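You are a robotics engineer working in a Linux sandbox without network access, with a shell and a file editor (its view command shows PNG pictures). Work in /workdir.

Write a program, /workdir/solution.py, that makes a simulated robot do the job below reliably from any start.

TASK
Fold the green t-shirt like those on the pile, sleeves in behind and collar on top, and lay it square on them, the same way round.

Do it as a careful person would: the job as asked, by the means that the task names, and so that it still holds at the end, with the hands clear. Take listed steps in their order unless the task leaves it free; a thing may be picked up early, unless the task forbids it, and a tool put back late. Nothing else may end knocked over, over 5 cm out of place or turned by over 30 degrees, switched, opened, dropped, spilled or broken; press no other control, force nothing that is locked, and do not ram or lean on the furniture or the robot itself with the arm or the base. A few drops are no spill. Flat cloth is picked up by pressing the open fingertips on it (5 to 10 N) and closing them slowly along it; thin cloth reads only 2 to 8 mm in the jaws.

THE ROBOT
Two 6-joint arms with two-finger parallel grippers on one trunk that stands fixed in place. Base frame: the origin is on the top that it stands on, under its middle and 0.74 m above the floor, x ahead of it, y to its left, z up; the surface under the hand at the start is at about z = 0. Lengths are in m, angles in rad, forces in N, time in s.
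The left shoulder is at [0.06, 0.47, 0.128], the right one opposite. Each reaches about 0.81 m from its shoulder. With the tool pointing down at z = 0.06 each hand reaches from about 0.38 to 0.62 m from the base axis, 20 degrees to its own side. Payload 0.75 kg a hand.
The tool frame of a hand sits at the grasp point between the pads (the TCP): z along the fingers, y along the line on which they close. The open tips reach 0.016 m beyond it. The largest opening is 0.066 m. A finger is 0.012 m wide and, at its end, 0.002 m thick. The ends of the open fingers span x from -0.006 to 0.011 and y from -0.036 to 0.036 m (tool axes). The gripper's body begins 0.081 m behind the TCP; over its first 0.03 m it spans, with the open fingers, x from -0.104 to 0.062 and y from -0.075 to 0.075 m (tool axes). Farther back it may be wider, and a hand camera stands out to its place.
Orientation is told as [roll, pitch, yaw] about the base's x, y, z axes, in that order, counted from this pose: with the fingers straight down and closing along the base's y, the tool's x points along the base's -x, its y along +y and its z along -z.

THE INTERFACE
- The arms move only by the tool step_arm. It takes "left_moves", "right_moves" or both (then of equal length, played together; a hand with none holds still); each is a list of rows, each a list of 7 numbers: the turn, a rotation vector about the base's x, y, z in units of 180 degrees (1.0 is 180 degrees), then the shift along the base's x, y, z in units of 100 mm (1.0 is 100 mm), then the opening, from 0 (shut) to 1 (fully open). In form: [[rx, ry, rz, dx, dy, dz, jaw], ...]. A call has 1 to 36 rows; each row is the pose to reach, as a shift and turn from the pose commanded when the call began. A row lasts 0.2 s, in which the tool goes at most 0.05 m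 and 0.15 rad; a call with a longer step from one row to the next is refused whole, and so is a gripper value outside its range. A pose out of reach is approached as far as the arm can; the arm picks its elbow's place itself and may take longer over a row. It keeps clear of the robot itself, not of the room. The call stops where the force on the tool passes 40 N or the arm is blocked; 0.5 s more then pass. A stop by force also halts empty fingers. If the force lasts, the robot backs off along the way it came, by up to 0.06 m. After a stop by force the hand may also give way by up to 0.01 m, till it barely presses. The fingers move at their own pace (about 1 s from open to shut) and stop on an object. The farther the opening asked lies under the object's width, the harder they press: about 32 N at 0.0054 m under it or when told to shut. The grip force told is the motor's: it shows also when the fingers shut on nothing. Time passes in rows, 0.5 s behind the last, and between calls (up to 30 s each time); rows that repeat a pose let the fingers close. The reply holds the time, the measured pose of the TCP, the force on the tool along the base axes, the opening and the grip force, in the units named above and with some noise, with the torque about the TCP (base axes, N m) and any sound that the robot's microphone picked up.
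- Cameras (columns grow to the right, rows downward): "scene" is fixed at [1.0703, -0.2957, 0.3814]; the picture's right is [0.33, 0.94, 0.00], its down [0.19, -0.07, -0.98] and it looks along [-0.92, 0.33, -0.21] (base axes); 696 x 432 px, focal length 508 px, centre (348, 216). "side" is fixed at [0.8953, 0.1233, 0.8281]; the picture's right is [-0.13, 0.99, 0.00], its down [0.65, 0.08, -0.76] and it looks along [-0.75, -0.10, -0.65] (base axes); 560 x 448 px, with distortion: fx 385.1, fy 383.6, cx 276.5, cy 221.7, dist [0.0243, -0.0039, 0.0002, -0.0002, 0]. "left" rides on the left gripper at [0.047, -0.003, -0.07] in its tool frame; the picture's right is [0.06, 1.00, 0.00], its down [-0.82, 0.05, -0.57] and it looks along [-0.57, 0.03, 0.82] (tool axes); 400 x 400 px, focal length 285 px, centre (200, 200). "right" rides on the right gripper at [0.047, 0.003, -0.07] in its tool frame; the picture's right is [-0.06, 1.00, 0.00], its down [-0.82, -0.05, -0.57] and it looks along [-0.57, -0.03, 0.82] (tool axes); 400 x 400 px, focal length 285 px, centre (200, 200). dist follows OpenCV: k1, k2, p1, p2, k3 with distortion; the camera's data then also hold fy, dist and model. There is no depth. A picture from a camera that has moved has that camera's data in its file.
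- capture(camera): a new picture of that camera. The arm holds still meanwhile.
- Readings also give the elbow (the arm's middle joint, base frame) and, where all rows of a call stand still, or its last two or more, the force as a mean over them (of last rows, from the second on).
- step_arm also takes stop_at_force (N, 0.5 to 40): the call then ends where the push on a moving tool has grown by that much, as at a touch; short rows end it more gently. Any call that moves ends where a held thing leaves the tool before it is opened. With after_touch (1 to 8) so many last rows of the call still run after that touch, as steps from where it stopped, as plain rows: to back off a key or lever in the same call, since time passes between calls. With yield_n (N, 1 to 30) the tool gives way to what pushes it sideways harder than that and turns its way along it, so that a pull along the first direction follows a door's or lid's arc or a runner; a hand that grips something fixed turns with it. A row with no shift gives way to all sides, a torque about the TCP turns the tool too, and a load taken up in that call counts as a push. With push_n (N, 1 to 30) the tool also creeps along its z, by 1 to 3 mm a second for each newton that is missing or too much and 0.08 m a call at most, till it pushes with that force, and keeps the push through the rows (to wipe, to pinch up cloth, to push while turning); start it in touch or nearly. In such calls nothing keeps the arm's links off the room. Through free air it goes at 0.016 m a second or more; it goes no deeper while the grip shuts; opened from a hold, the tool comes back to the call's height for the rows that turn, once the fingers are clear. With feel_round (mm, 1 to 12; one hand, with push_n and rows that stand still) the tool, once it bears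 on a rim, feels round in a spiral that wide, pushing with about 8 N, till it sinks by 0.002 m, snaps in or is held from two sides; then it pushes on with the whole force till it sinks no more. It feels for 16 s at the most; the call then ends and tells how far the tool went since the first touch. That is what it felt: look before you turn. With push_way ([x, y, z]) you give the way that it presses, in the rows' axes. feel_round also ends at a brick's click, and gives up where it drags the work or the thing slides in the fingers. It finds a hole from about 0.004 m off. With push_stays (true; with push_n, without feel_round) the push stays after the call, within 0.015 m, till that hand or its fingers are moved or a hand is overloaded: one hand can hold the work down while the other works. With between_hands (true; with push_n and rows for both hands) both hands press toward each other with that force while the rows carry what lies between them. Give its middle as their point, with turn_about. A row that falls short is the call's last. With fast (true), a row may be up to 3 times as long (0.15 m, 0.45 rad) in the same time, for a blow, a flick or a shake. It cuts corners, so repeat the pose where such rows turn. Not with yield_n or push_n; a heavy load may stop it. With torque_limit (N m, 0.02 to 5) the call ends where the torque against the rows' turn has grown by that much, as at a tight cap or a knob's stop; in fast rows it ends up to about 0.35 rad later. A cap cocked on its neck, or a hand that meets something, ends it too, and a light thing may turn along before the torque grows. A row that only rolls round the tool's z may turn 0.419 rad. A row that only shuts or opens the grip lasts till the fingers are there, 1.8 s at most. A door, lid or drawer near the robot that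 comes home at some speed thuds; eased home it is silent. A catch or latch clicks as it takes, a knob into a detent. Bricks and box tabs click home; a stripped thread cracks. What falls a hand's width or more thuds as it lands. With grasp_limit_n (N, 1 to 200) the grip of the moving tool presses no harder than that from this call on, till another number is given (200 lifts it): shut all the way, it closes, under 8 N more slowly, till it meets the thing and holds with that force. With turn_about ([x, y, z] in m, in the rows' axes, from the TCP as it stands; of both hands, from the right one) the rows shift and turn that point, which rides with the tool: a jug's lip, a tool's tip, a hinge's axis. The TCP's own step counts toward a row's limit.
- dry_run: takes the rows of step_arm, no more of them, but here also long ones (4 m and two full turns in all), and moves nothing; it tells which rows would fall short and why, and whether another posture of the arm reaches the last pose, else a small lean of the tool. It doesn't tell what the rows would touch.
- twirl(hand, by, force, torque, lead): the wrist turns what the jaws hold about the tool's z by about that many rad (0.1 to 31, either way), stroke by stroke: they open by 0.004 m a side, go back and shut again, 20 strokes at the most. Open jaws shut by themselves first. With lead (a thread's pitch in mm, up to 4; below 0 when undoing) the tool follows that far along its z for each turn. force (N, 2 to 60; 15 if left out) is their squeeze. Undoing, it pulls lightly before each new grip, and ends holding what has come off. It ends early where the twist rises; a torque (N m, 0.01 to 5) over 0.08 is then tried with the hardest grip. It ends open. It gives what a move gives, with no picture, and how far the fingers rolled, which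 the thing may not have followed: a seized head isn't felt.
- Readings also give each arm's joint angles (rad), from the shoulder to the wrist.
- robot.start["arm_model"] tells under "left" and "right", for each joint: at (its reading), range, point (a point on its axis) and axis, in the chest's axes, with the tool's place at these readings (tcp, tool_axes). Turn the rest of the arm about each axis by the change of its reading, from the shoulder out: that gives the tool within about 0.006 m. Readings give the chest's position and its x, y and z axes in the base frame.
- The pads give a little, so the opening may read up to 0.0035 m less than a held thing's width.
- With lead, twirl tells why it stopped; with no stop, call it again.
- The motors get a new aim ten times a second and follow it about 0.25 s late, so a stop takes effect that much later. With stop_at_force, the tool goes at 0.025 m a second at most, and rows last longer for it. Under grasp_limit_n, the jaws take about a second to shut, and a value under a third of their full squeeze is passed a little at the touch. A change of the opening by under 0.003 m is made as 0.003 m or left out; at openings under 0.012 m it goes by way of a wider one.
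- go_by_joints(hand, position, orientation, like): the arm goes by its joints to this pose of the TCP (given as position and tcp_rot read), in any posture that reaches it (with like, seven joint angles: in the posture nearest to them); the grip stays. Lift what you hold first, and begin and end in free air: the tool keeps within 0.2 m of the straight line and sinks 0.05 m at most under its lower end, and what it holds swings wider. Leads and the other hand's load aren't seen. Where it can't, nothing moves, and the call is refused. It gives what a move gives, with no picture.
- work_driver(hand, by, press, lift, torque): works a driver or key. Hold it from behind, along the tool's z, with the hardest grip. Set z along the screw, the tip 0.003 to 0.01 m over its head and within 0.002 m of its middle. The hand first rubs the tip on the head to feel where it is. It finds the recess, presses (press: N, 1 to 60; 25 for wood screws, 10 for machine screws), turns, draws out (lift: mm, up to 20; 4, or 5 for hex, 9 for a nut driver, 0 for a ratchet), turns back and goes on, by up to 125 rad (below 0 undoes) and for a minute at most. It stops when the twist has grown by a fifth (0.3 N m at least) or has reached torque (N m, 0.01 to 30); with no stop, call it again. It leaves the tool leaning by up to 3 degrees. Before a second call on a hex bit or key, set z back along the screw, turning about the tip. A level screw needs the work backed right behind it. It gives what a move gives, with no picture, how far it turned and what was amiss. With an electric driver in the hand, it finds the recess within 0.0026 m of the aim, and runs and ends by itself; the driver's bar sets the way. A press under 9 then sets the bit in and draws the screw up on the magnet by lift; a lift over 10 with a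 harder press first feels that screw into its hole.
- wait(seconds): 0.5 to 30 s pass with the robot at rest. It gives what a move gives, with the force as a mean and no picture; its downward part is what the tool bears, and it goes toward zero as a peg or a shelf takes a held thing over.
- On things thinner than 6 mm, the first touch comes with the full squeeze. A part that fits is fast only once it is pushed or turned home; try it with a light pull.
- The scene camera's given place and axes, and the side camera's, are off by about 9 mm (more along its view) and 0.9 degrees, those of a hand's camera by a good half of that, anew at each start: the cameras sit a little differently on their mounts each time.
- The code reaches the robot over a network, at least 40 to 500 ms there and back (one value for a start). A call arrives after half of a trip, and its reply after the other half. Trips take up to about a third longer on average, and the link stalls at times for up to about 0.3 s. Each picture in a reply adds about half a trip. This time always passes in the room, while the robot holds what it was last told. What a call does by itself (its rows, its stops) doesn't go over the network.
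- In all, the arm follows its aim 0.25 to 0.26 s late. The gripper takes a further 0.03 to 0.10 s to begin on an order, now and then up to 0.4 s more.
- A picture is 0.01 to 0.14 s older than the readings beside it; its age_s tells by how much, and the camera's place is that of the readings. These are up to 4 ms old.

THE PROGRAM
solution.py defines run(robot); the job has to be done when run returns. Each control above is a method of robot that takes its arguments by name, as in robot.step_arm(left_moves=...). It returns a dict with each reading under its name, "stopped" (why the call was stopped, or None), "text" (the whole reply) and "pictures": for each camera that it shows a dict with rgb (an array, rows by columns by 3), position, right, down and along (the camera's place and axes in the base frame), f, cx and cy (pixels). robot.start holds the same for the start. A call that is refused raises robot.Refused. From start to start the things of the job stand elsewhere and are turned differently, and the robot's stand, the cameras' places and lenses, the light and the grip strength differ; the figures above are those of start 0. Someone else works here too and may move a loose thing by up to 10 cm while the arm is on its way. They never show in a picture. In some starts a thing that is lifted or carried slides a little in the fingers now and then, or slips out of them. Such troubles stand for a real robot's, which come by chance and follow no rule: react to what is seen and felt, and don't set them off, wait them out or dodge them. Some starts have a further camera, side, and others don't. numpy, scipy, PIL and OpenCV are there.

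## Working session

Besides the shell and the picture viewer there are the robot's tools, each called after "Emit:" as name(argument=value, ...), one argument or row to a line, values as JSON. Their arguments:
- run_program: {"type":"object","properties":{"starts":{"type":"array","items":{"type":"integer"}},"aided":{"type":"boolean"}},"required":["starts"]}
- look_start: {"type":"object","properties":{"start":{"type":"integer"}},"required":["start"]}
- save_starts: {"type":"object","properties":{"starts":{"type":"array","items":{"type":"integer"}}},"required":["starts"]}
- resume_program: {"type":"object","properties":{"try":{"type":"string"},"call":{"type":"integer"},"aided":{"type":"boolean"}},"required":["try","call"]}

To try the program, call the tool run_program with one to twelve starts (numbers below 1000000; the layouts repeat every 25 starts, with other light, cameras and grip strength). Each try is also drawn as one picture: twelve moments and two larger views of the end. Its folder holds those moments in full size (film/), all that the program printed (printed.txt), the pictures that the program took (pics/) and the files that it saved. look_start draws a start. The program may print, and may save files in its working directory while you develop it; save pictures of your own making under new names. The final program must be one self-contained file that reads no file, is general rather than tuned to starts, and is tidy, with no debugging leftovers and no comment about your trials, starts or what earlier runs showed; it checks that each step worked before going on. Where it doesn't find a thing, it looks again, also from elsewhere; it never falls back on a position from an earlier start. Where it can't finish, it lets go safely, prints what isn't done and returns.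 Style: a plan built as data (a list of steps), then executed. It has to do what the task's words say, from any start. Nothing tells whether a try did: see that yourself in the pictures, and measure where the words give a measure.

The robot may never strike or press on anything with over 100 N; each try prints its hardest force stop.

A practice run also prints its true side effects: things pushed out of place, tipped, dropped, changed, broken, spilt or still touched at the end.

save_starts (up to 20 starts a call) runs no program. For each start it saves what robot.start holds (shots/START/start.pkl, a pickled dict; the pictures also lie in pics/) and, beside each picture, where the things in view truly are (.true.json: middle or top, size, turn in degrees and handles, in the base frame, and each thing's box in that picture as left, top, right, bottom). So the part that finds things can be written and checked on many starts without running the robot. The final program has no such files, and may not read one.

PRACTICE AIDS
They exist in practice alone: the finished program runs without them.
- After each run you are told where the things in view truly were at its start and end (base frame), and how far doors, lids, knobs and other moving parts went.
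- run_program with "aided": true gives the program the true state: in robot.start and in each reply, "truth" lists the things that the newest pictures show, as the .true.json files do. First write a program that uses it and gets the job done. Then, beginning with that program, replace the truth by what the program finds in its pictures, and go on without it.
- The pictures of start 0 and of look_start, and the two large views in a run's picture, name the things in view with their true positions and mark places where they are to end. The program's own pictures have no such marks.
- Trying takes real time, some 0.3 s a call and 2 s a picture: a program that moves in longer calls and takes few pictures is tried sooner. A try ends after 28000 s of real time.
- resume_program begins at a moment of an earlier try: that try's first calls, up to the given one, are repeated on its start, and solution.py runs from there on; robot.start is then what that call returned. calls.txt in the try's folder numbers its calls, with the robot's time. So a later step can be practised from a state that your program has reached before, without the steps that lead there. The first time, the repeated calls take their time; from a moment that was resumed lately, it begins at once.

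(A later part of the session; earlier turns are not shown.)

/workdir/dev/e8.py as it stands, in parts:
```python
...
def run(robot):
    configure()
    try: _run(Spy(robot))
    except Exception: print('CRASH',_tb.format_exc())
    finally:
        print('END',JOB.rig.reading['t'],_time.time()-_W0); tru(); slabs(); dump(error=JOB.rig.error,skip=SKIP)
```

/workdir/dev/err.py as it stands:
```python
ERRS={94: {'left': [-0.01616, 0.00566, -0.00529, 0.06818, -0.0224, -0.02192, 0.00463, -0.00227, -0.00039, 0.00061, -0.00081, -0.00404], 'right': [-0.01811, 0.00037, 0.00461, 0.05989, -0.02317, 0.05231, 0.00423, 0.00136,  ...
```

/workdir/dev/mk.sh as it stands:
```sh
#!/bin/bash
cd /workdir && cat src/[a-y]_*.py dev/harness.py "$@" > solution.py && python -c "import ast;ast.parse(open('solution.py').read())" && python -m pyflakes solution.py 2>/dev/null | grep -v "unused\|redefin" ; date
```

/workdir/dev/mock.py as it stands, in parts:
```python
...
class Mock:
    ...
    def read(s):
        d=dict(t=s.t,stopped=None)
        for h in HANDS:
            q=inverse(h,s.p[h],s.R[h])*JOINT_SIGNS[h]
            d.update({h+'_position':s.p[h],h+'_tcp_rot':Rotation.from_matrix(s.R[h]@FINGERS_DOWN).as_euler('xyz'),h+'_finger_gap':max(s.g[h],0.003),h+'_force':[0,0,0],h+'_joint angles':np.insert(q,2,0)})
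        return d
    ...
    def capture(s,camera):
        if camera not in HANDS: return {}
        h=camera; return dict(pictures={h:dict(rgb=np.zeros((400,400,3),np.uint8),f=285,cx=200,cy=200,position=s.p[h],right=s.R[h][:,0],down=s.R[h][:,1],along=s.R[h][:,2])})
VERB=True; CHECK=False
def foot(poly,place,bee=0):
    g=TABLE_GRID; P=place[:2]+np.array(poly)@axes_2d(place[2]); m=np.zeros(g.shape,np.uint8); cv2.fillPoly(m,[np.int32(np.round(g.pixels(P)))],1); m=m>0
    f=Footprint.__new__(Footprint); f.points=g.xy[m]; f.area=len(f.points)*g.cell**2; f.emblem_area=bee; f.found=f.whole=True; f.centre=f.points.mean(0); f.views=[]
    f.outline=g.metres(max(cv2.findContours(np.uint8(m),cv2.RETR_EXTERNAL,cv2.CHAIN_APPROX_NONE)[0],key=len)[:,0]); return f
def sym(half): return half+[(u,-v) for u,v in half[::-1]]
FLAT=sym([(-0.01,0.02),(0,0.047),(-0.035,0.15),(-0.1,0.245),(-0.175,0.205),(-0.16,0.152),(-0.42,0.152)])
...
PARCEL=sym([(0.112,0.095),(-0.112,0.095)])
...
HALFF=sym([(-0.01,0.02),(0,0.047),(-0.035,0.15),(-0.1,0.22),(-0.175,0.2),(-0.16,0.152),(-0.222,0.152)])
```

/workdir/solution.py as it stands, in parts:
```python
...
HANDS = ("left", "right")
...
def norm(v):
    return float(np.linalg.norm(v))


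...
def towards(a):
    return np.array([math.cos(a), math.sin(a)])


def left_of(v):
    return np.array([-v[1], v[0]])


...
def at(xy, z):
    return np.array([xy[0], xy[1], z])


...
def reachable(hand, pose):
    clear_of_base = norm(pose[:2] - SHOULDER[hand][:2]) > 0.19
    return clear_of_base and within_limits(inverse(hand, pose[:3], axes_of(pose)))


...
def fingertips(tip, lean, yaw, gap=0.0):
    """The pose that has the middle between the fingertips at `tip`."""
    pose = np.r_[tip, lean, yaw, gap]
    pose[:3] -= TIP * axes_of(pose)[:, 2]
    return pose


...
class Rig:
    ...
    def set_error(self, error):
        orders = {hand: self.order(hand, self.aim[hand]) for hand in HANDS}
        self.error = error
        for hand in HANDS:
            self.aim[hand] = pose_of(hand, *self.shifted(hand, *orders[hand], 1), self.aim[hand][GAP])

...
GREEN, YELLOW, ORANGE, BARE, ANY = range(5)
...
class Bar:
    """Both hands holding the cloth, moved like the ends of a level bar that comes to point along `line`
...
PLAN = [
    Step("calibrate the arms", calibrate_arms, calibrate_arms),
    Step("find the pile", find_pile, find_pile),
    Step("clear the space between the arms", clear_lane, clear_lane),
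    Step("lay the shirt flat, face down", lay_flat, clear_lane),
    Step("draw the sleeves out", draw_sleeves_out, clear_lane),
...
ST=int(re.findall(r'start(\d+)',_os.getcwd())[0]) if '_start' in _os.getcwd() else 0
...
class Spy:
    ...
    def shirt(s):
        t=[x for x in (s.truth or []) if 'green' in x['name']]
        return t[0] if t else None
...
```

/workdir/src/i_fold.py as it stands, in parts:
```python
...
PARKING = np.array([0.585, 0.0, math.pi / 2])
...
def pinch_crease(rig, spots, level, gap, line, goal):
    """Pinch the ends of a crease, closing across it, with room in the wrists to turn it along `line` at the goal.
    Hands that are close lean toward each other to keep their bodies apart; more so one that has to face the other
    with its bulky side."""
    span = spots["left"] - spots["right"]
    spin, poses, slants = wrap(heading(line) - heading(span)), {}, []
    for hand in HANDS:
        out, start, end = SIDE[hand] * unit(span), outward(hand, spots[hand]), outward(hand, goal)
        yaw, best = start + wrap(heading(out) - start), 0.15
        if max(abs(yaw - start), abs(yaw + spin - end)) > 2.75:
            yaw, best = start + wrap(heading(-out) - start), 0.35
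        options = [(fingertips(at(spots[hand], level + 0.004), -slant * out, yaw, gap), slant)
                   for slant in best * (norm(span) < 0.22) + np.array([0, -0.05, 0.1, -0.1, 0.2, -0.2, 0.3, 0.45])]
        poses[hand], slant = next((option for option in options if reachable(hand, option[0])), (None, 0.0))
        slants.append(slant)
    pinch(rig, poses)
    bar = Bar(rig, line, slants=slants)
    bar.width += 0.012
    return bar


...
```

```bash
cd /workdir; python - <<'E'
p='/workdir/src/i_fold.py'; s=open(p).read()
s=s.replace('''        options = [(fingertips(at(spots[hand], level + 0.004), -slant * out, yaw, gap), slant)
                   for slant in best * (norm(span) < 0.22) + np.array([0, -0.05, 0.1, -0.1, 0.2, -0.2, 0.3, 0.45])]
        poses[hand], slant = next((option for option in options if reachable(hand, option[0])), (None, 0.0))
''','''        options = ((fingertips(at(spots[hand], level + 0.004), tilt * towards(start) - slant * out, yaw, gap), slant)
                   for tilt in (0.0, 0.12, 0.24, 0.36)
                   for slant in best * (norm(span) < 0.22) + np.array([0, -0.05, 0.1, -0.1, 0.2, 0.3]))
        poses[hand], slant = next((option for option in options if reachable(hand, option[0])), (None, 0.0))
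''')
open(p,'w').write(s)
E
python dev/t21.py | grep -c TROUBLE
cat > dev/r7.py <<'E'
SKIP=0
def GATES(c): return True
def configure():
    global TIME_LIMIT,MAX_SETBACKS,STACK_SLACKS
    TIME_LIMIT,MAX_SETBACKS,STACK_SLACKS=1e4,0,(0.0,1.0)
    del PLAN[:2]
def prepare(job):
    job.rig.set_error({h:np.array(e) for h,e in ERRS[ST].items()}); job.lane=0.0
    job.pile=job.pile_home=np.array({3:(0.307,0.483,3.16),94:(0.293,-0.383,0.02)}[ST])
def shot(): SPY.capture(camera='scene')
_go=Bar.go
def go(self,stops,pace,loaded=True):
    _go(self,stops,pace,loaded)
    if TAG[0] in('fold_sides','stack'): shot()
Bar.go=go
_lf=lay_folded
def lay_folded(job,*a): _lf(job,*a); job.shirt(0.05); shot()
E
cat > dev/mockrun.py <<'E'
import os,sys; os.chdir('/workdir/tmp')
src=open('/workdir/dev/mock.py').read().split('\n',1)[1]
exec(open('/workdir/solution.py').read()); exec(src); VERB=False
F=int(sys.argv[1]); HOME=np.array([0.307,0.483,3.16]) if F==2 else np.array([0.293,-0.383,0.02]); STATE=dict(pile=HOME); ST=3 if F==2 else 94
if 'ERRS' in globals(): ERRS[ST]={h:[0]*12 for h in HANDS}
def tour(rig): return []
def calibrate(v): return {h:np.zeros(12) for h in HANDS},500
def bee(f,pl,u=-0.14): f.emblem=(pl[:2]+u*towards(pl[2]))[None]; f.emblem_area=0.003; return f
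def pilefoot(pl): return bee(foot(PARCEL,pl),pl,-0.03)
_fp=first_push
def first_push(*a): STATE['pile']=_fp(*a); return STATE['pile']
_FP=Footprint
def scene():
    t=TAG[0]; STATE[t]=STATE.get(t,0)+1; a=math.pi*(F==2); place=np.r_[0.18 if F==2 else 0.565,0,a]
    if t in('clear_lane',''): return foot(PARCEL,np.r_[0.3,0,0.5])
    if t=='spread_by_ends': return foot(sym([(0.1,0.02),(-0.1,0.22)]),np.r_[0.33,0,0.1])
    if t=='spread_again': return foot(FLAT,place)
    if t=='lay_by_hem' or t=='fold_in_half': return bee(foot(FLAT,place),place)
    if t=='fold_sides' and STATE[t]==1: pl=np.r_[np.array([0.315,0])-0.04*left_of(towards(a))+0.111*towards(a),a]; return bee(foot(HALFF,pl),pl)
    return pilefoot(PARKING)
def FP(views,z=0.006,colours=(GREEN,)):
    if ORANGE in colours or z>0.052: return pilefoot(STATE['pile']+[0,0.017*(TAG[0]=='stack'),0])
    return scene() if len(views)>1 else foot(PARCEL,np.r_[0.33,0,0.5])
class Footprint(_FP):
    def __new__(cls,*a,**k): return FP(*a,**k) if a else object.__new__(_FP)
run(Mock())
E
dev/mk.sh dev/err.py dev/e8.py dev/r7.py; python dev/mockrun.py 2; grep -v "^  #\|off(mm)" tmp/log.txt | cut -c1-200
```

```text
0
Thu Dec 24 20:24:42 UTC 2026
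>> clear_lane
SHIRT #3 t=3.5 area 0.044 bee 0.0000 misfit 0.277 L 0.199 up -0.80 hem [0.254 0.084] edges [0.097 0.14  0.    0.111 0.    0.   ] open False face 0
>> spread_by_ends 2
SHIRT #40 t=76.99999999999999 area 0.049 bee 0.0000 misfit 0.211 L 0.197 up -2.02 hem [0.32  0.103] edges [0.146 0.077 0.    0.145 0.    0.   ] open False face 0
>> spread_by_ends 1
SHIRT #66 t=127.10000000000004 area 0.049 bee 0.0000 misfit 0.211 L 0.197 up -2.02 hem [0.32  0.103] edges [0.146 0.077 0.    0.145 0.    0.   ] open False face 0
>> spread_by_ends 1
SHIRT #92 t=177.2000000000001 area 0.049 bee 0.0000 misfit 0.211 L 0.197 up -2.02 hem [0.32  0.103] edges [0.146 0.077 0.    0.145 0.    0.   ] open False face 0
>> spread_by_ends 1
SHIRT #118 t=227.30000000000018 area 0.049 bee 0.0000 misfit 0.211 L 0.197 up -2.02 hem [0.32  0.103] edges [0.146 0.077 0.    0.145 0.    0.   ] open False face 0
>> spread_by_ends 1
SHIRT #144 t=277.40000000000003 area 0.049 bee 0.0000 misfit 0.211 L 0.197 up -2.02 hem [0.32  0.103] edges [0.146 0.077 0.    0.145 0.    0.   ] open False face 0
>> spread_by_ends 1
SHIRT #170 t=327.49999999999983 area 0.049 bee 0.0000 misfit 0.211 L 0.197 up -2.02 hem [0.32  0.103] edges [0.146 0.077 0.    0.145 0.    0.   ] open False face 0
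>> spread_by_ends 1
SHIRT #196 t=377.5999999999996 area 0.049 bee 0.0000 misfit 0.211 L 0.197 up -2.02 hem [0.32  0.103] edges [0.146 0.077 0.    0.145 0.    0.   ] open False face 0
>> spread_by_ends 1
SHIRT #222 t=427.6999999999994 area 0.049 bee 0.0000 misfit 0.211 L 0.197 up -2.02 hem [0.32  0.103] edges [0.146 0.077 0.    0.145 0.    0.   ] open False face 0
>> spread_by_ends 1
SHIRT #248 t=477.7999999999992 area 0.049 bee 0.0000 misfit 0.211 L 0.197 up -2.02 hem [0.32  0.103] edges [0.146 0.077 0.    0.145 0.    0.   ] open False face 0
>> spread_by_ends 1
SHIRT #274 t=527.899999999999 area 0.049 bee 0.0000 misfit 0.211 L 0.197 up -2.02 hem [0.32  0.103] edges [0.146 0.077 0.    0.145 0.    0.   ] open False face 0
>> spread_by_ends 1
SHIRT #300 t=577.9999999999986 area 0.049 bee 0.0000 misfit 0.211 L 0.197 up -2.02 hem [0.32  0.103] edges [0.146 0.077 0.    0.145 0.    0.   ] open False face 0
>> spread_by_ends 1
SHIRT #326 t=628.0999999999983 area 0.049 bee 0.0000 misfit 0.211 L 0.197 up -2.02 hem [0.32  0.103] edges [0.146 0.077 0.    0.145 0.    0.   ] open False face 0
>> spread_by_ends 1
SHIRT #352 t=678.199999999998 area 0.049 bee 0.0000 misfit 0.211 L 0.197 up -2.02 hem [0.32  0.103] edges [0.146 0.077 0.    0.145 0.    0.   ] open False face 0
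>> spread_by_ends 1
SHIRT #378 t=728.2999999999977 area 0.049 bee 0.0000 misfit 0.211 L 0.197 up -2.02 hem [0.32  0.103] edges [0.146 0.077 0.    0.145 0.    0.   ] open False face 0
>> spread_by_ends 1
SHIRT #404 t=778.3999999999974 area 0.049 bee 0.0000 misfit 0.211 L 0.197 up -2.02 hem [0.32  0.103] edges [0.146 0.077 0.    0.145 0.    0.   ] open False face 0
>> spread_by_ends 1
SHIRT #430 t=828.499999999997 area 0.049 bee 0.0000 misfit 0.211 L 0.197 up -2.02 hem [0.32  0.103] edges [0.146 0.077 0.    0.145 0.    0.   ] open False face 0
>> spread_by_ends 1
SHIRT #456 t=878.5999999999967 area 0.049 bee 0.0000 misfit 0.211 L 0.197 up -2.02 hem [0.32  0.103] edges [0.146 0.077 0.    0.145 0.    0.   ] open False face 0
>> spread_by_ends 1
setback in 'lay the shirt flat, face up': could not get the shirt to lie flat
not done: clear the space between the arms
not done: lay the shirt flat, face up
not done: fold its lower half behind
not done: fold its sides and sleeves behind
not done: slide the pile between the arms
not done: lay the shirt on the pile
not done: slide the pile back to its place
not done: take the hands clear
END 925.3999999999965 8.864803075790405
   SLABS []
```

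```bash
cd /workdir && ls src dev && wc -l src/*.py && cat dev/mk.sh && cat dev/mockrun.py
```

```text
dev:
base.py
c1.py
cal1.py
cal2.py
cal3.py
common.py
e1.py
e2.py
e3.py
e4.py
e5.py
e6.py
e7.py
e8.py
err.py
harness.py
kin.py
lib.py
mk.sh
mock.py
mock2.py
mockrun.py
mont.py
pics.py
r1.py
r2.py
r3.py
r4.py
r5.py
r6.py
r7.py
res.py
rv.py
sheet.py
surv.py
surv2.py
sv.py
t1.py
t10.py
t11.py
t12.py
t13.py
t14.py
t15.py
t16.py
t17.py
t18.py
t19.py
t2.py
t20.py
t21.py
t22.py
t3.py
t4.py
t5.py
t6.py
t7.py
t8.py
t9.py
v1.py

src:
a_kin.py
b_cam.py
c_rig.py
d_setup.py
e_see.py
f_hands.py
g_pile.py
h_unfold.py
i_fold.py
j_plan.py
  202 src/a_kin.py
  135 src/b_cam.py
  108 src/c_rig.py
   32 src/d_setup.py
  182 src/e_see.py
  170 src/f_hands.py
  138 src/g_pile.py
  143 src/h_unfold.py
  115 src/i_fold.py
  121 src/j_plan.py
 1346 total
#!/bin/bash
cd /workdir && cat src/[a-y]_*.py dev/harness.py "$@" > solution.py && python -c "import ast;ast.parse(open('solution.py').read())" && python -m pyflakes solution.py 2>/dev/null | grep -v "unused\|redefin" ; date
import os,sys; os.chdir('/workdir/tmp')
src=open('/workdir/dev/mock.py').read().split('\n',1)[1]
exec(open('/workdir/solution.py').read()); exec(src); VERB=False
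F=int(sys.argv[1]); HOME=np.array([0.307,0.483,3.16]) if F==2 else np.array([0.293,-0.383,0.02]); STATE=dict(pile=HOME); ST=3 if F==2 else 94
if 'ERRS' in globals(): ERRS[ST]={h:[0]*12 for h in HANDS}
def tour(rig): return []
def calibrate(v): return {h:np.zeros(12) for h in HANDS},500
def bee(f,pl,u=-0.14): f.emblem=(pl[:2]+u*towards(pl[2]))[None]; f.emblem_area=0.003; return f
def pilefoot(pl): return bee(foot(PARCEL,pl),pl,-0.03)
_fp=first_push
def first_push(*a): STATE['pile']=_fp(*a); return STATE['pile']
_FP=Footprint
def scene():
    t=TAG[0]; STATE[t]=STATE.get(t,0)+1; a=math.pi*(F==2); place=np.r_[0.18 if F==2 else 0.565,0,a]
    if t in('clear_lane',''): return foot(PARCEL,np.r_[0.3,0,0.5])
    if t=='spread_by_ends': return foot(sym([(0.1,0.02),(-0.1,0.22)]),np.r_[0.33,0,0.1])
    if t=='spread_again': return foot(FLAT,place)
    if t=='lay_by_hem' or t=='fold_in_half': return bee(foot(FLAT,place),place)
    if t=='fold_sides' and STATE[t]==1: pl=np.r_[np.array([0.315,0])-0.04*left_of(towards(a))+0.111*towards(a),a]; return bee(foot(HALFF,pl),pl)
    return pilefoot(PARKING)
def FP(views,z=0.006,colours=(GREEN,)):
    if ORANGE in colours or z>0.052: return pilefoot(STATE['pile']+[0,0.017*(TAG[0]=='stack'),0])
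    return scene() if len(views)>1 else foot(PARCEL,np.r_[0.33,0,0.5])
class Footprint(_FP):
    def __new__(cls,*a,**k): return FP(*a,**k) if a else object.__new__(_FP)
run(Mock())
```

```bash
cd /workdir && cat src/a_*.py src/b_*.py src/c_*.py
```

```text
import heapq
import itertools
import math
import re
from collections import namedtuple

import cv2
import numpy as np
from scipy import ndimage
from scipy.interpolate import interp1d
from scipy.optimize import least_squares
from scipy.spatial.transform import Rotation

# ---------------------------------------------------------------- kinematics

HANDS = ("left", "right")
SIDE = {"left": 1.0, "right": -1.0}
SHOULDER = {h: np.array([0.06, 0.47 * SIDE[h], 0.128]) for h in HANDS}
JOINT_SIGNS = {"left": np.array([-1, 1, 1, -1, 1, -1]), "right": np.ones(6)}
UPPER_ARM, ELBOW_SET, FOREARM, WRIST_TO_TCP = 0.3059, 0.1974, 0.3, 0.2
JOINT_LOW = np.array([-3.0, -1.75, 0.2, -2.9, 0.25, -2.97])
JOINT_HIGH = np.array([3.0, 1.19, 2.9, 2.9, 2.15, 2.97])
FINGERS_DOWN = np.diag([-1.0, 1.0, -1.0])
CAMERA_IN_TOOL, CAMERA_TILT = np.array([0.047, 0.0, -0.07]), 0.609
TIP, MAX_GAP, STRETCHED = 0.016, 0.066, 0.596


class Trouble(Exception):
    """A step did not work out."""


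class Miss(Trouble):
    """A pinch caught nothing; the cloth still lies as it did."""


def turn(vector):
    return Rotation.from_rotvec(vector).as_matrix()


def turn_of(matrix):
    return Rotation.from_matrix(matrix).as_rotvec()


def rot_y(a):
    c, s = math.cos(a), math.sin(a)
    return np.array([[c, 0, s], [0, 1, 0], [-s, 0, c]])


def rot_z(a):
    c, s = math.cos(a), math.sin(a)
    return np.array([[c, -s, 0], [s, c, 0], [0, 0, 1]])


def wrap(a):
    return (a + math.pi) % (2 * math.pi) - math.pi


def norm(v):
    return float(np.linalg.norm(v))


def unit(v):
    return np.asarray(v, float) / max(norm(v), 1e-9)


def heading(v):
    return math.atan2(v[1], v[0])


def towards(a):
    return np.array([math.cos(a), math.sin(a)])


def left_of(v):
    return np.array([-v[1], v[0]])


def axes_2d(angle):
    """Rows: the way of this heading, and the way to its left."""
    return np.array([towards(angle), left_of(towards(angle))])


def at(xy, z):
    return np.array([xy[0], xy[1], z])


def forward(hand, q):
    """Tool position and axes at these joint angles."""
    waist = rot_z(q[0])
    forearm = waist @ rot_y(q[1] + q[2])
    axes = forearm @ rot_z(q[3]) @ rot_y(q[4]) @ rot_z(q[5])
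    elbow = SHOULDER[hand] + UPPER_ARM * (waist @ rot_y(q[1] + ELBOW_SET))[:, 2]
    return elbow + FOREARM * forearm[:, 2] + WRIST_TO_TCP * axes[:, 2], axes


def inverse(hand, position, axes):
    """Joint angles for a tool pose; the arm is taken as stretched where the pose is too far."""
    w = position - WRIST_TO_TCP * axes[:, 2] - SHOULDER[hand]
    d = np.clip(norm(w), 0.05, UPPER_ARM + FOREARM - 1e-6)
    lean = math.atan2(norm(w[:2]), w[2])
    upper = lean - math.acos((UPPER_ARM ** 2 + d * d - FOREARM ** 2) / (2 * UPPER_ARM * d))
    fore = lean + math.acos((FOREARM ** 2 + d * d - UPPER_ARM ** 2) / (2 * FOREARM * d))
    m = (rot_z(heading(w)) @ rot_y(fore)).T @ axes
    return np.array([heading(w), upper - ELBOW_SET, fore - upper + ELBOW_SET, math.atan2(m[1, 2], m[0, 2]),
                     math.acos(np.clip(m[2, 2], -1, 1)), math.atan2(m[2, 1], -m[2, 0])])


def within_limits(q):
    return bool(np.all(q > JOINT_LOW) and np.all(q < JOINT_HIGH)) and q[2] > 0.55


def outward(hand, position):
    return heading(position[:2] - SHOULDER[hand][:2])


# A pose is one vector: the TCP's place, the lean of the fingers (the way that they point off
# the plumb line, in rad), the yaw (at 0 the jaws close along y) and the opening in m.
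Z, LEAN, YAW, GAP = 2, slice(3, 5), 5, 6


def axes_of(pose):
    return turn([pose[4], -pose[3], 0.0]) @ rot_z(pose[YAW]) @ FINGERS_DOWN


def pose_of(hand, position, axes, gap):
    lean = unit(axes[:2, 2]) * math.acos(np.clip(-axes[2, 2], -1, 1))
    yaw = heading((turn([-lean[1], lean[0], 0.0]) @ axes @ FINGERS_DOWN)[:, 0])
    out = outward(hand, position)
    return np.r_[position, lean, out + wrap(yaw - out), gap]


def changed(pose, xy=None, z=None, gap=None):
    pose = pose.copy()
    for index, value in ((slice(0, 2), xy), (Z, z), (GAP, gap)):
        if value is not None:
            pose[index] = value
    return pose


def reachable(hand, pose):
    clear_of_base = norm(pose[:2] - SHOULDER[hand][:2]) > 0.19
    return clear_of_base and within_limits(inverse(hand, pose[:3], axes_of(pose)))


def fitted(hand, pose):
    """The pose, with the fingers leaning away from the shoulder as much more as it takes to get there;
    where no lean is enough, it is drawn in toward the shoulder. The yaw is kept within the wrist's range."""
    pose = pose.copy()
    leans = pose[LEAN] + np.arange(0.0, 1.7, 0.01)[:, None] * towards(outward(hand, pose))
    angles = np.linalg.norm(leans, axis=1, keepdims=True)
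    fingers = np.hstack([leans * np.sinc(angles / math.pi), -np.cos(angles)])
    for _ in range(60):
        wrists = pose[:3] - WRIST_TO_TCP * fingers - SHOULDER[hand]
        far, level = np.linalg.norm(wrists, axis=1), np.linalg.norm(wrists[:, :2], axis=1)
        fore = np.arctan2(level, wrists[:, 2]) + np.arccos(
            np.clip((FOREARM ** 2 + far ** 2 - UPPER_ARM ** 2) / (2 * FOREARM * far), -1, 1))
        bend = np.arccos(np.clip(np.sin(fore) * (wrists[:, :2] * fingers[:, :2]).sum(1) / level
                                 + np.cos(fore) * fingers[:, 2], -1, 1))
        good = (far < STRETCHED) & (bend < JOINT_HIGH[4])
        if good.any():
            pose[LEAN] = leans[good.argmax()]
            break
        pose[:3] -= 0.005 * unit(pose[:3] - SHOULDER[hand])
    plain = np.r_[pose[:YAW], outward(hand, pose), 0.0]
    middle = plain[YAW] + inverse(hand, pose[:3], axes_of(plain))[5]
    pose[YAW] = np.clip(pose[YAW], middle - JOINT_HIGH[5], middle + JOINT_HIGH[5])
    return pose


def fingertips(tip, lean, yaw, gap=0.0):
    """The pose that has the middle between the fingertips at `tip`."""
    pose = np.r_[tip, lean, yaw, gap]
    pose[:3] -= TIP * axes_of(pose)[:, 2]
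    return pose


def tip_of(pose):
    return pose[:3] + TIP * axes_of(pose)[:, 2]


def nearest_yaw(yaw, near):
    """The jaws look the same after half a turn."""
    return yaw + math.pi * round((near - yaw) / math.pi)


def looking(hand, camera, target, roll, tilt=CAMERA_TILT):
    """A pose that aims the hand's camera from there at the target, with the wrist near that roll; or None.
    A larger tilt puts the target lower in the picture, where the fingers are farther apart."""
    along = unit(at(target, 0.0) - camera)
    s, c = math.sin(tilt), math.cos(tilt)
    options = []
    for angle in np.radians(np.arange(0, 360, 6)):
        down = at(towards(angle), 0.0)
        down = unit(down - along * (along @ down))
        z, x = c * along - s * down, -s * along - c * down
        axes = np.column_stack([x, np.cross(z, x), z])
        position = camera - axes @ CAMERA_IN_TOOL
        q = inverse(hand, position, axes)
        pose = pose_of(hand, position, axes, MAX_GAP)
        if within_limits(q) and abs(q[3]) < 1.4 and (pose[YAW] - outward(hand, position)) * q[5] < 1.0:
            options.append((abs(q[5] - roll), pose))
    return min(options, key=lambda option: option[0])[1] if options else None


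# ------------------------------------------------- hand cameras, calibration

# How far an arm may be off: six joint zeros, then the camera mount's turn and shift.
ERROR_SCALE = np.array([0.02, 0.008, 0.008, 0.06, 0.025, 0.05, 0.008, 0.008, 0.008, 0.004, 0.004, 0.004])
# What the open fingers hide in a hand camera's picture, as shares of its size.
FINGER_OUTLINES = ([(0, 0.4), (0.27, 0.325), (0.3, 0.42), (0.13, 1), (0, 1)],
                   [(1, 0.4), (0.7, 0.32), (0.68, 0.42), (0.87, 1), (1, 1)])


class View:
    """A hand camera's picture and where it was taken from."""

    def __init__(self, hand, picture, joints):
        self.hand, self.joints, self.rgb = hand, joints, np.asarray(picture["rgb"])
        self.focal, self.centre = picture["f"], np.array([picture["cx"], picture["cy"]]) - 0.5
        tool, tool_axes = forward(hand, joints)
        self.mount = tool_axes.T @ (np.asarray(picture["position"]) - tool)
        self.mount_axes = tool_axes.T @ np.column_stack([picture[k] for k in ("right", "down", "along")])
        self.clear = np.full(self.rgb.shape[:2], 255, np.uint8)
        for outline in FINGER_OUTLINES:
            cv2.fillPoly(self.clear, [np.int32(np.array(outline) * self.clear.shape[::-1])], 0)
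        self.correct(np.zeros(12))

    def correct(self, error):
        tool, tool_axes = forward(self.hand, self.joints + error[:6])
        self.position = tool + tool_axes @ (self.mount + error[9:])
        self.axes = tool_axes @ turn(error[6:9]) @ self.mount_axes
        return self

    def project(self, points):
        local = (points - self.position) @ self.axes
        depth = local[..., 2:]
        return np.where(depth > 0.02, self.centre + self.focal * local[..., :2] / np.maximum(depth, 0.02), -99.0)

    def rays(self, pixels):
        """Directions of these pixels in the camera's own axes."""
        d = np.column_stack([(pixels - self.centre) / self.focal, np.ones(len(pixels))])
        return d / np.linalg.norm(d, axis=1, keepdims=True)


class Grid:
    """A raster on a level plane, seen from above: x grows to the right, y with the row."""

    def __init__(self, low, high, cell):
        self.low, self.cell = np.array(low, float), cell
        self.xy = np.stack(np.meshgrid(np.arange(low[0], high[0], cell), np.arange(low[1], high[1], cell)), -1)
        self.shape = self.xy.shape[:2]

    def points(self, z):
        return np.dstack([self.xy, np.full(self.shape, z)])

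    def metres(self, pixels):
        return self.low + np.asarray(pixels, float) * self.cell

    def pixels(self, xy):
        return (np.asarray(xy) - self.low) / self.cell

    def warp(self, view, z):
        """The picture laid on the plane at height z, and where it shows anything of it."""
        uv = view.project(self.points(z)).astype(np.float32)
        return (cv2.remap(view.rgb, uv, None, cv2.INTER_LINEAR, borderMode=cv2.BORDER_REPLICATE),
                cv2.remap(view.clear, uv, None, cv2.INTER_NEAREST) > 0)


def landmarks(view, grid, z=0.03):
    """Upright SIFT features of the picture as seen from above: places, rays and descriptors."""
    rgb, seen = grid.warp(view, z)
    seen &= np.linalg.norm(grid.points(z) - view.position, axis=-1) < 0.85
    grey = np.uint8(255 * (cv2.cvtColor(rgb, cv2.COLOR_RGB2GRAY) / 255) ** 0.7)
    grey = cv2.GaussianBlur(grey, (0, 0), 1.0)
    sift = cv2.SIFT_create(nfeatures=900, contrastThreshold=0.018)
    found = sift.detect(grey, cv2.erode(np.uint8(seen), np.ones((9, 9), np.uint8)))
    found = list({(round(k.pt[0]), round(k.pt[1])): k for k in found if k.size > 3.5}.values())
    if len(found) < 6:
        return None
    for k in found:
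        k.angle = 0
    found, described = sift.compute(grey, found)
    xy = grid.metres([k.pt for k in found])
    rays = view.rays(view.project(np.column_stack([xy, np.full(len(xy), z)])))
    return xy, rays, np.sqrt(described / (described.sum(1, keepdims=True) + 1e-6))


def pair_up(first, second):
    """Rays to the features that two pictures share."""
    (xy1, rays1, words1), (xy2, rays2, words2) = first, second
    cost = np.sqrt(np.maximum(0, 2 - 2 * words1 @ words2.T))
    cost[np.linalg.norm(xy1[:, None] - xy2[None], axis=-1) > 0.17] = 2
    best, own = cost.argmin(1), np.arange(len(xy1))
    two = np.partition(cost, 1, axis=1)
    good = (two[:, 0] < 0.75 * two[:, 1]) & (two[:, 0] < 0.42) & (cost.argmin(0)[best] == own)
    a, b = own[good], best[good]
    if len(a) >= 6:
        affine, agree = cv2.estimateAffine2D(xy1[a] * 1000, xy2[b] * 1000, ransacReprojThreshold=9)
        if affine is not None and agree.sum() >= 6:
            return np.hstack([rays1[a], rays2[b]])[agree[:, 0] > 0]
    return np.zeros((0, 6))


def calibrate(views):
    """Each arm's errors, from making the rays to shared features meet; also how many rays do meet per arm."""
    grid = Grid((-0.15, -0.72), (0.8, 0.72), 0.0014)
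    marks = [landmarks(view, grid) for view in views]
    pairs = [(i, j, *rays) for i, j in itertools.combinations(range(len(views)), 2)
             if marks[i] and marks[j] for rays in pair_up(marks[i], marks[j])]
    if len(pairs) < 30:
        return {hand: np.zeros(12) for hand in HANDS}, 0
    pairs = np.array(pairs)
    first, second = pairs[:, 0].astype(int), pairs[:, 1].astype(int)

    def errors(x):
        return dict(zip(HANDS, x.reshape(2, 12) * ERROR_SCALE))

    def misses(x):
        error = errors(x)
        axes = np.array([view.correct(error[view.hand]).axes for view in views])
        places = np.array([view.position for view in views])
        a = np.einsum("nij,nj->ni", axes[first], pairs[:, 2:5])
        b = np.einsum("nij,nj->ni", axes[second], pairs[:, 5:8])
        base = places[second] - places[first]
        scale = np.sqrt((np.cross(base, a) ** 2).sum(1) + (np.cross(base, b) ** 2).sum(1)) + 1e-6
        return (base * np.cross(a, b)).sum(1) / scale * views[0].focal

    def softened(x, pixels):
        miss = misses(x)
        return np.r_[np.sign(miss) * pixels * np.sqrt(np.log1p((miss / pixels) ** 2)), 2.0 * x]

    x = np.zeros(24)
    for pixels in (8.0, 3.0, 1.0):
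        x = least_squares(softened, x, args=(pixels,), diff_step=None, ftol=1e-4, max_nfev=30).x
    met = np.abs(misses(x)) < 1.5
    hands = np.array([view.hand for view in views])
    return errors(x), min(int((met & ((hands[first] == h) | (hands[second] == h))).sum()) for h in HANDS)


# -------------------------------------------------------------------- motion

QUICK, BRISK, STEADY, GENTLE, SLOW = 0.12, 0.07, 0.04, 0.025, 0.015


class Rig:
    """Both arms, driven in true (calibrated) poses."""

    def __init__(self, robot):
        self.robot, self.reading = robot, robot.start
        self.error = {hand: np.zeros(12) for hand in HANDS}
        self.aim = {}
        for hand in HANDS:
            gap = self.gap(hand)
            self.aim[hand] = pose_of(hand, *self.read(hand), gap if gap > 0.015 else 0.0)

    def read(self, hand):
        """The tool's place and axes as the motors tell them."""
        return (np.array(self.reading[hand + "_position"], float),
                Rotation.from_euler("xyz", self.reading[hand + "_tcp_rot"]).as_matrix() @ FINGERS_DOWN)

    def joints(self, hand):
        return np.delete(np.array(self.reading[hand + "_joint angles"], float), 2) * JOINT_SIGNS[hand]

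    def gap(self, hand):
        return self.reading[hand + "_finger_gap"]

    def shifted(self, hand, position, axes, sign):
        """A read pose turned into the true one (sign 1), or the other way (sign -1)."""
        q = inverse(hand, position, axes)
        (p0, r0), (p1, r1) = forward(hand, q), forward(hand, q + sign * self.error[hand][:6])
        return position + p1 - p0, r1 @ r0.T @ axes

    def order(self, hand, pose):
        return self.shifted(hand, pose[:3], axes_of(pose), -1)

    def where(self, hand):
        """The pose that the hand has truly got to."""
        return pose_of(hand, *self.shifted(hand, *self.read(hand), 1), self.aim[hand][GAP])

    def set_error(self, error):
        orders = {hand: self.order(hand, self.aim[hand]) for hand in HANDS}
        self.error = error
        for hand in HANDS:
            self.aim[hand] = pose_of(hand, *self.shifted(hand, *orders[hand], 1), self.aim[hand][GAP])

    def play(self, rows, loaded=False, **options):
        """Run through these poses, one to a row; returns the number of the row that ended the call early, or 0."""
        for first in range(0, len(next(iter(rows.values()))), 36):
            moves = {}
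            for hand, poses in rows.items():
                origin, origin_axes = self.order(hand, self.aim[hand])
                moves[hand + "_moves"] = []
                for pose in poses[first:first + 36]:
                    position, axes = self.order(hand, pose)
                    row = np.r_[turn_of(axes @ origin_axes.T) / math.pi, (position - origin) * 10,
                                np.clip(pose[GAP] / MAX_GAP, 0, 1)]
                    moves[hand + "_moves"].append(row.tolist())
            self.reading = self.robot.step_arm(**moves, **options)
            ended = self.reading["stopped"] or next((key for key in self.reading if " hand " in key), None)
            number = int(next(iter(re.findall(r"row (\d+)", ended)), 1)) if ended else 36
            for hand, poses in rows.items():
                self.aim[hand] = poses[first:first + number][-1].copy()
                if ended or "push_n" in options:
                    self.aim[hand] = self.where(hand)
            if ended:
                return first + number
        if not loaded:
            for hand in rows:
                self.aim[hand][:GAP] += 0.4 * np.clip(self.where(hand) - self.aim[hand], -0.03, 0.03)[:GAP]
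        return 0

    def rows(self, tracks, pace):
        """Cut the legs between poses into rows that the joints can follow, with both hands in step."""
        rows, last = [], np.array([self.aim[hand] for hand in tracks])
        for goals, step in zip(zip(*tracks.values()), itertools.cycle(np.atleast_1d(pace))):
            end = np.array(list(map(fitted, tracks, goals)))
            poses = np.array([last] + [list(map(fitted, tracks, pair)) for pair in np.linspace(last, end, 17)[1:]])
            joints = [[inverse(hand, pose[:3], axes_of(pose)) for hand, pose in zip(tracks, pair)] for pair in poses]
            spans = np.diff(poses, axis=0)
            efforts = np.max([np.linalg.norm(spans[..., :3], axis=-1),
                              (np.linalg.norm(spans[..., LEAN], axis=-1) + np.abs(spans[..., YAW])) / 3,
                              np.abs(wrap(np.diff(joints, axis=0))).max(-1) / (3.0 + 0.06 / step)], axis=(0, 2))
            done = np.r_[0.0, np.cumsum(efforts + 1e-9)]
            rows += list(interp1d(done, poses, axis=0)(np.linspace(0, done[-1], 1 + math.ceil(done[-1] / step))[1:]))
            last = end
        return dict(zip(tracks, np.swapaxes(rows, 0, 1)))

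    def move(self, tracks, pace=STEADY, loaded=False):
        """Go through each hand's poses in straight legs; pace is one length of row, or one for each leg.
        Where an arm falls short, or its own haste reads as a force, the rest is done slowly."""
        for _ in range(4):
            fast, rows = np.max(pace) > STEADY + 0.006, self.rows(tracks, pace)
            ended = self.play(rows, loaded, **({"fast": True} if fast else {}))
            stopped = self.reading["stopped"]
            if stopped and not (fast and "force" in stopped):
                raise Trouble(stopped)
            tracks, pace = {hand: [*poses[ended:], poses[-1]] for hand, poses in rows.items()}, STEADY
            if not ended or all(norm(poses[0][:3] - self.aim[hand][:3]) < 0.012 and len(poses) == 1
                                for hand, poses in tracks.items()):
                return
        raise Trouble("an arm could not get where it had to go")

    def look(self, hand):
        picture = self.robot.capture(camera=hand)["pictures"][hand]
        return View(hand, picture, self.joints(hand)).correct(self.error[hand])
```

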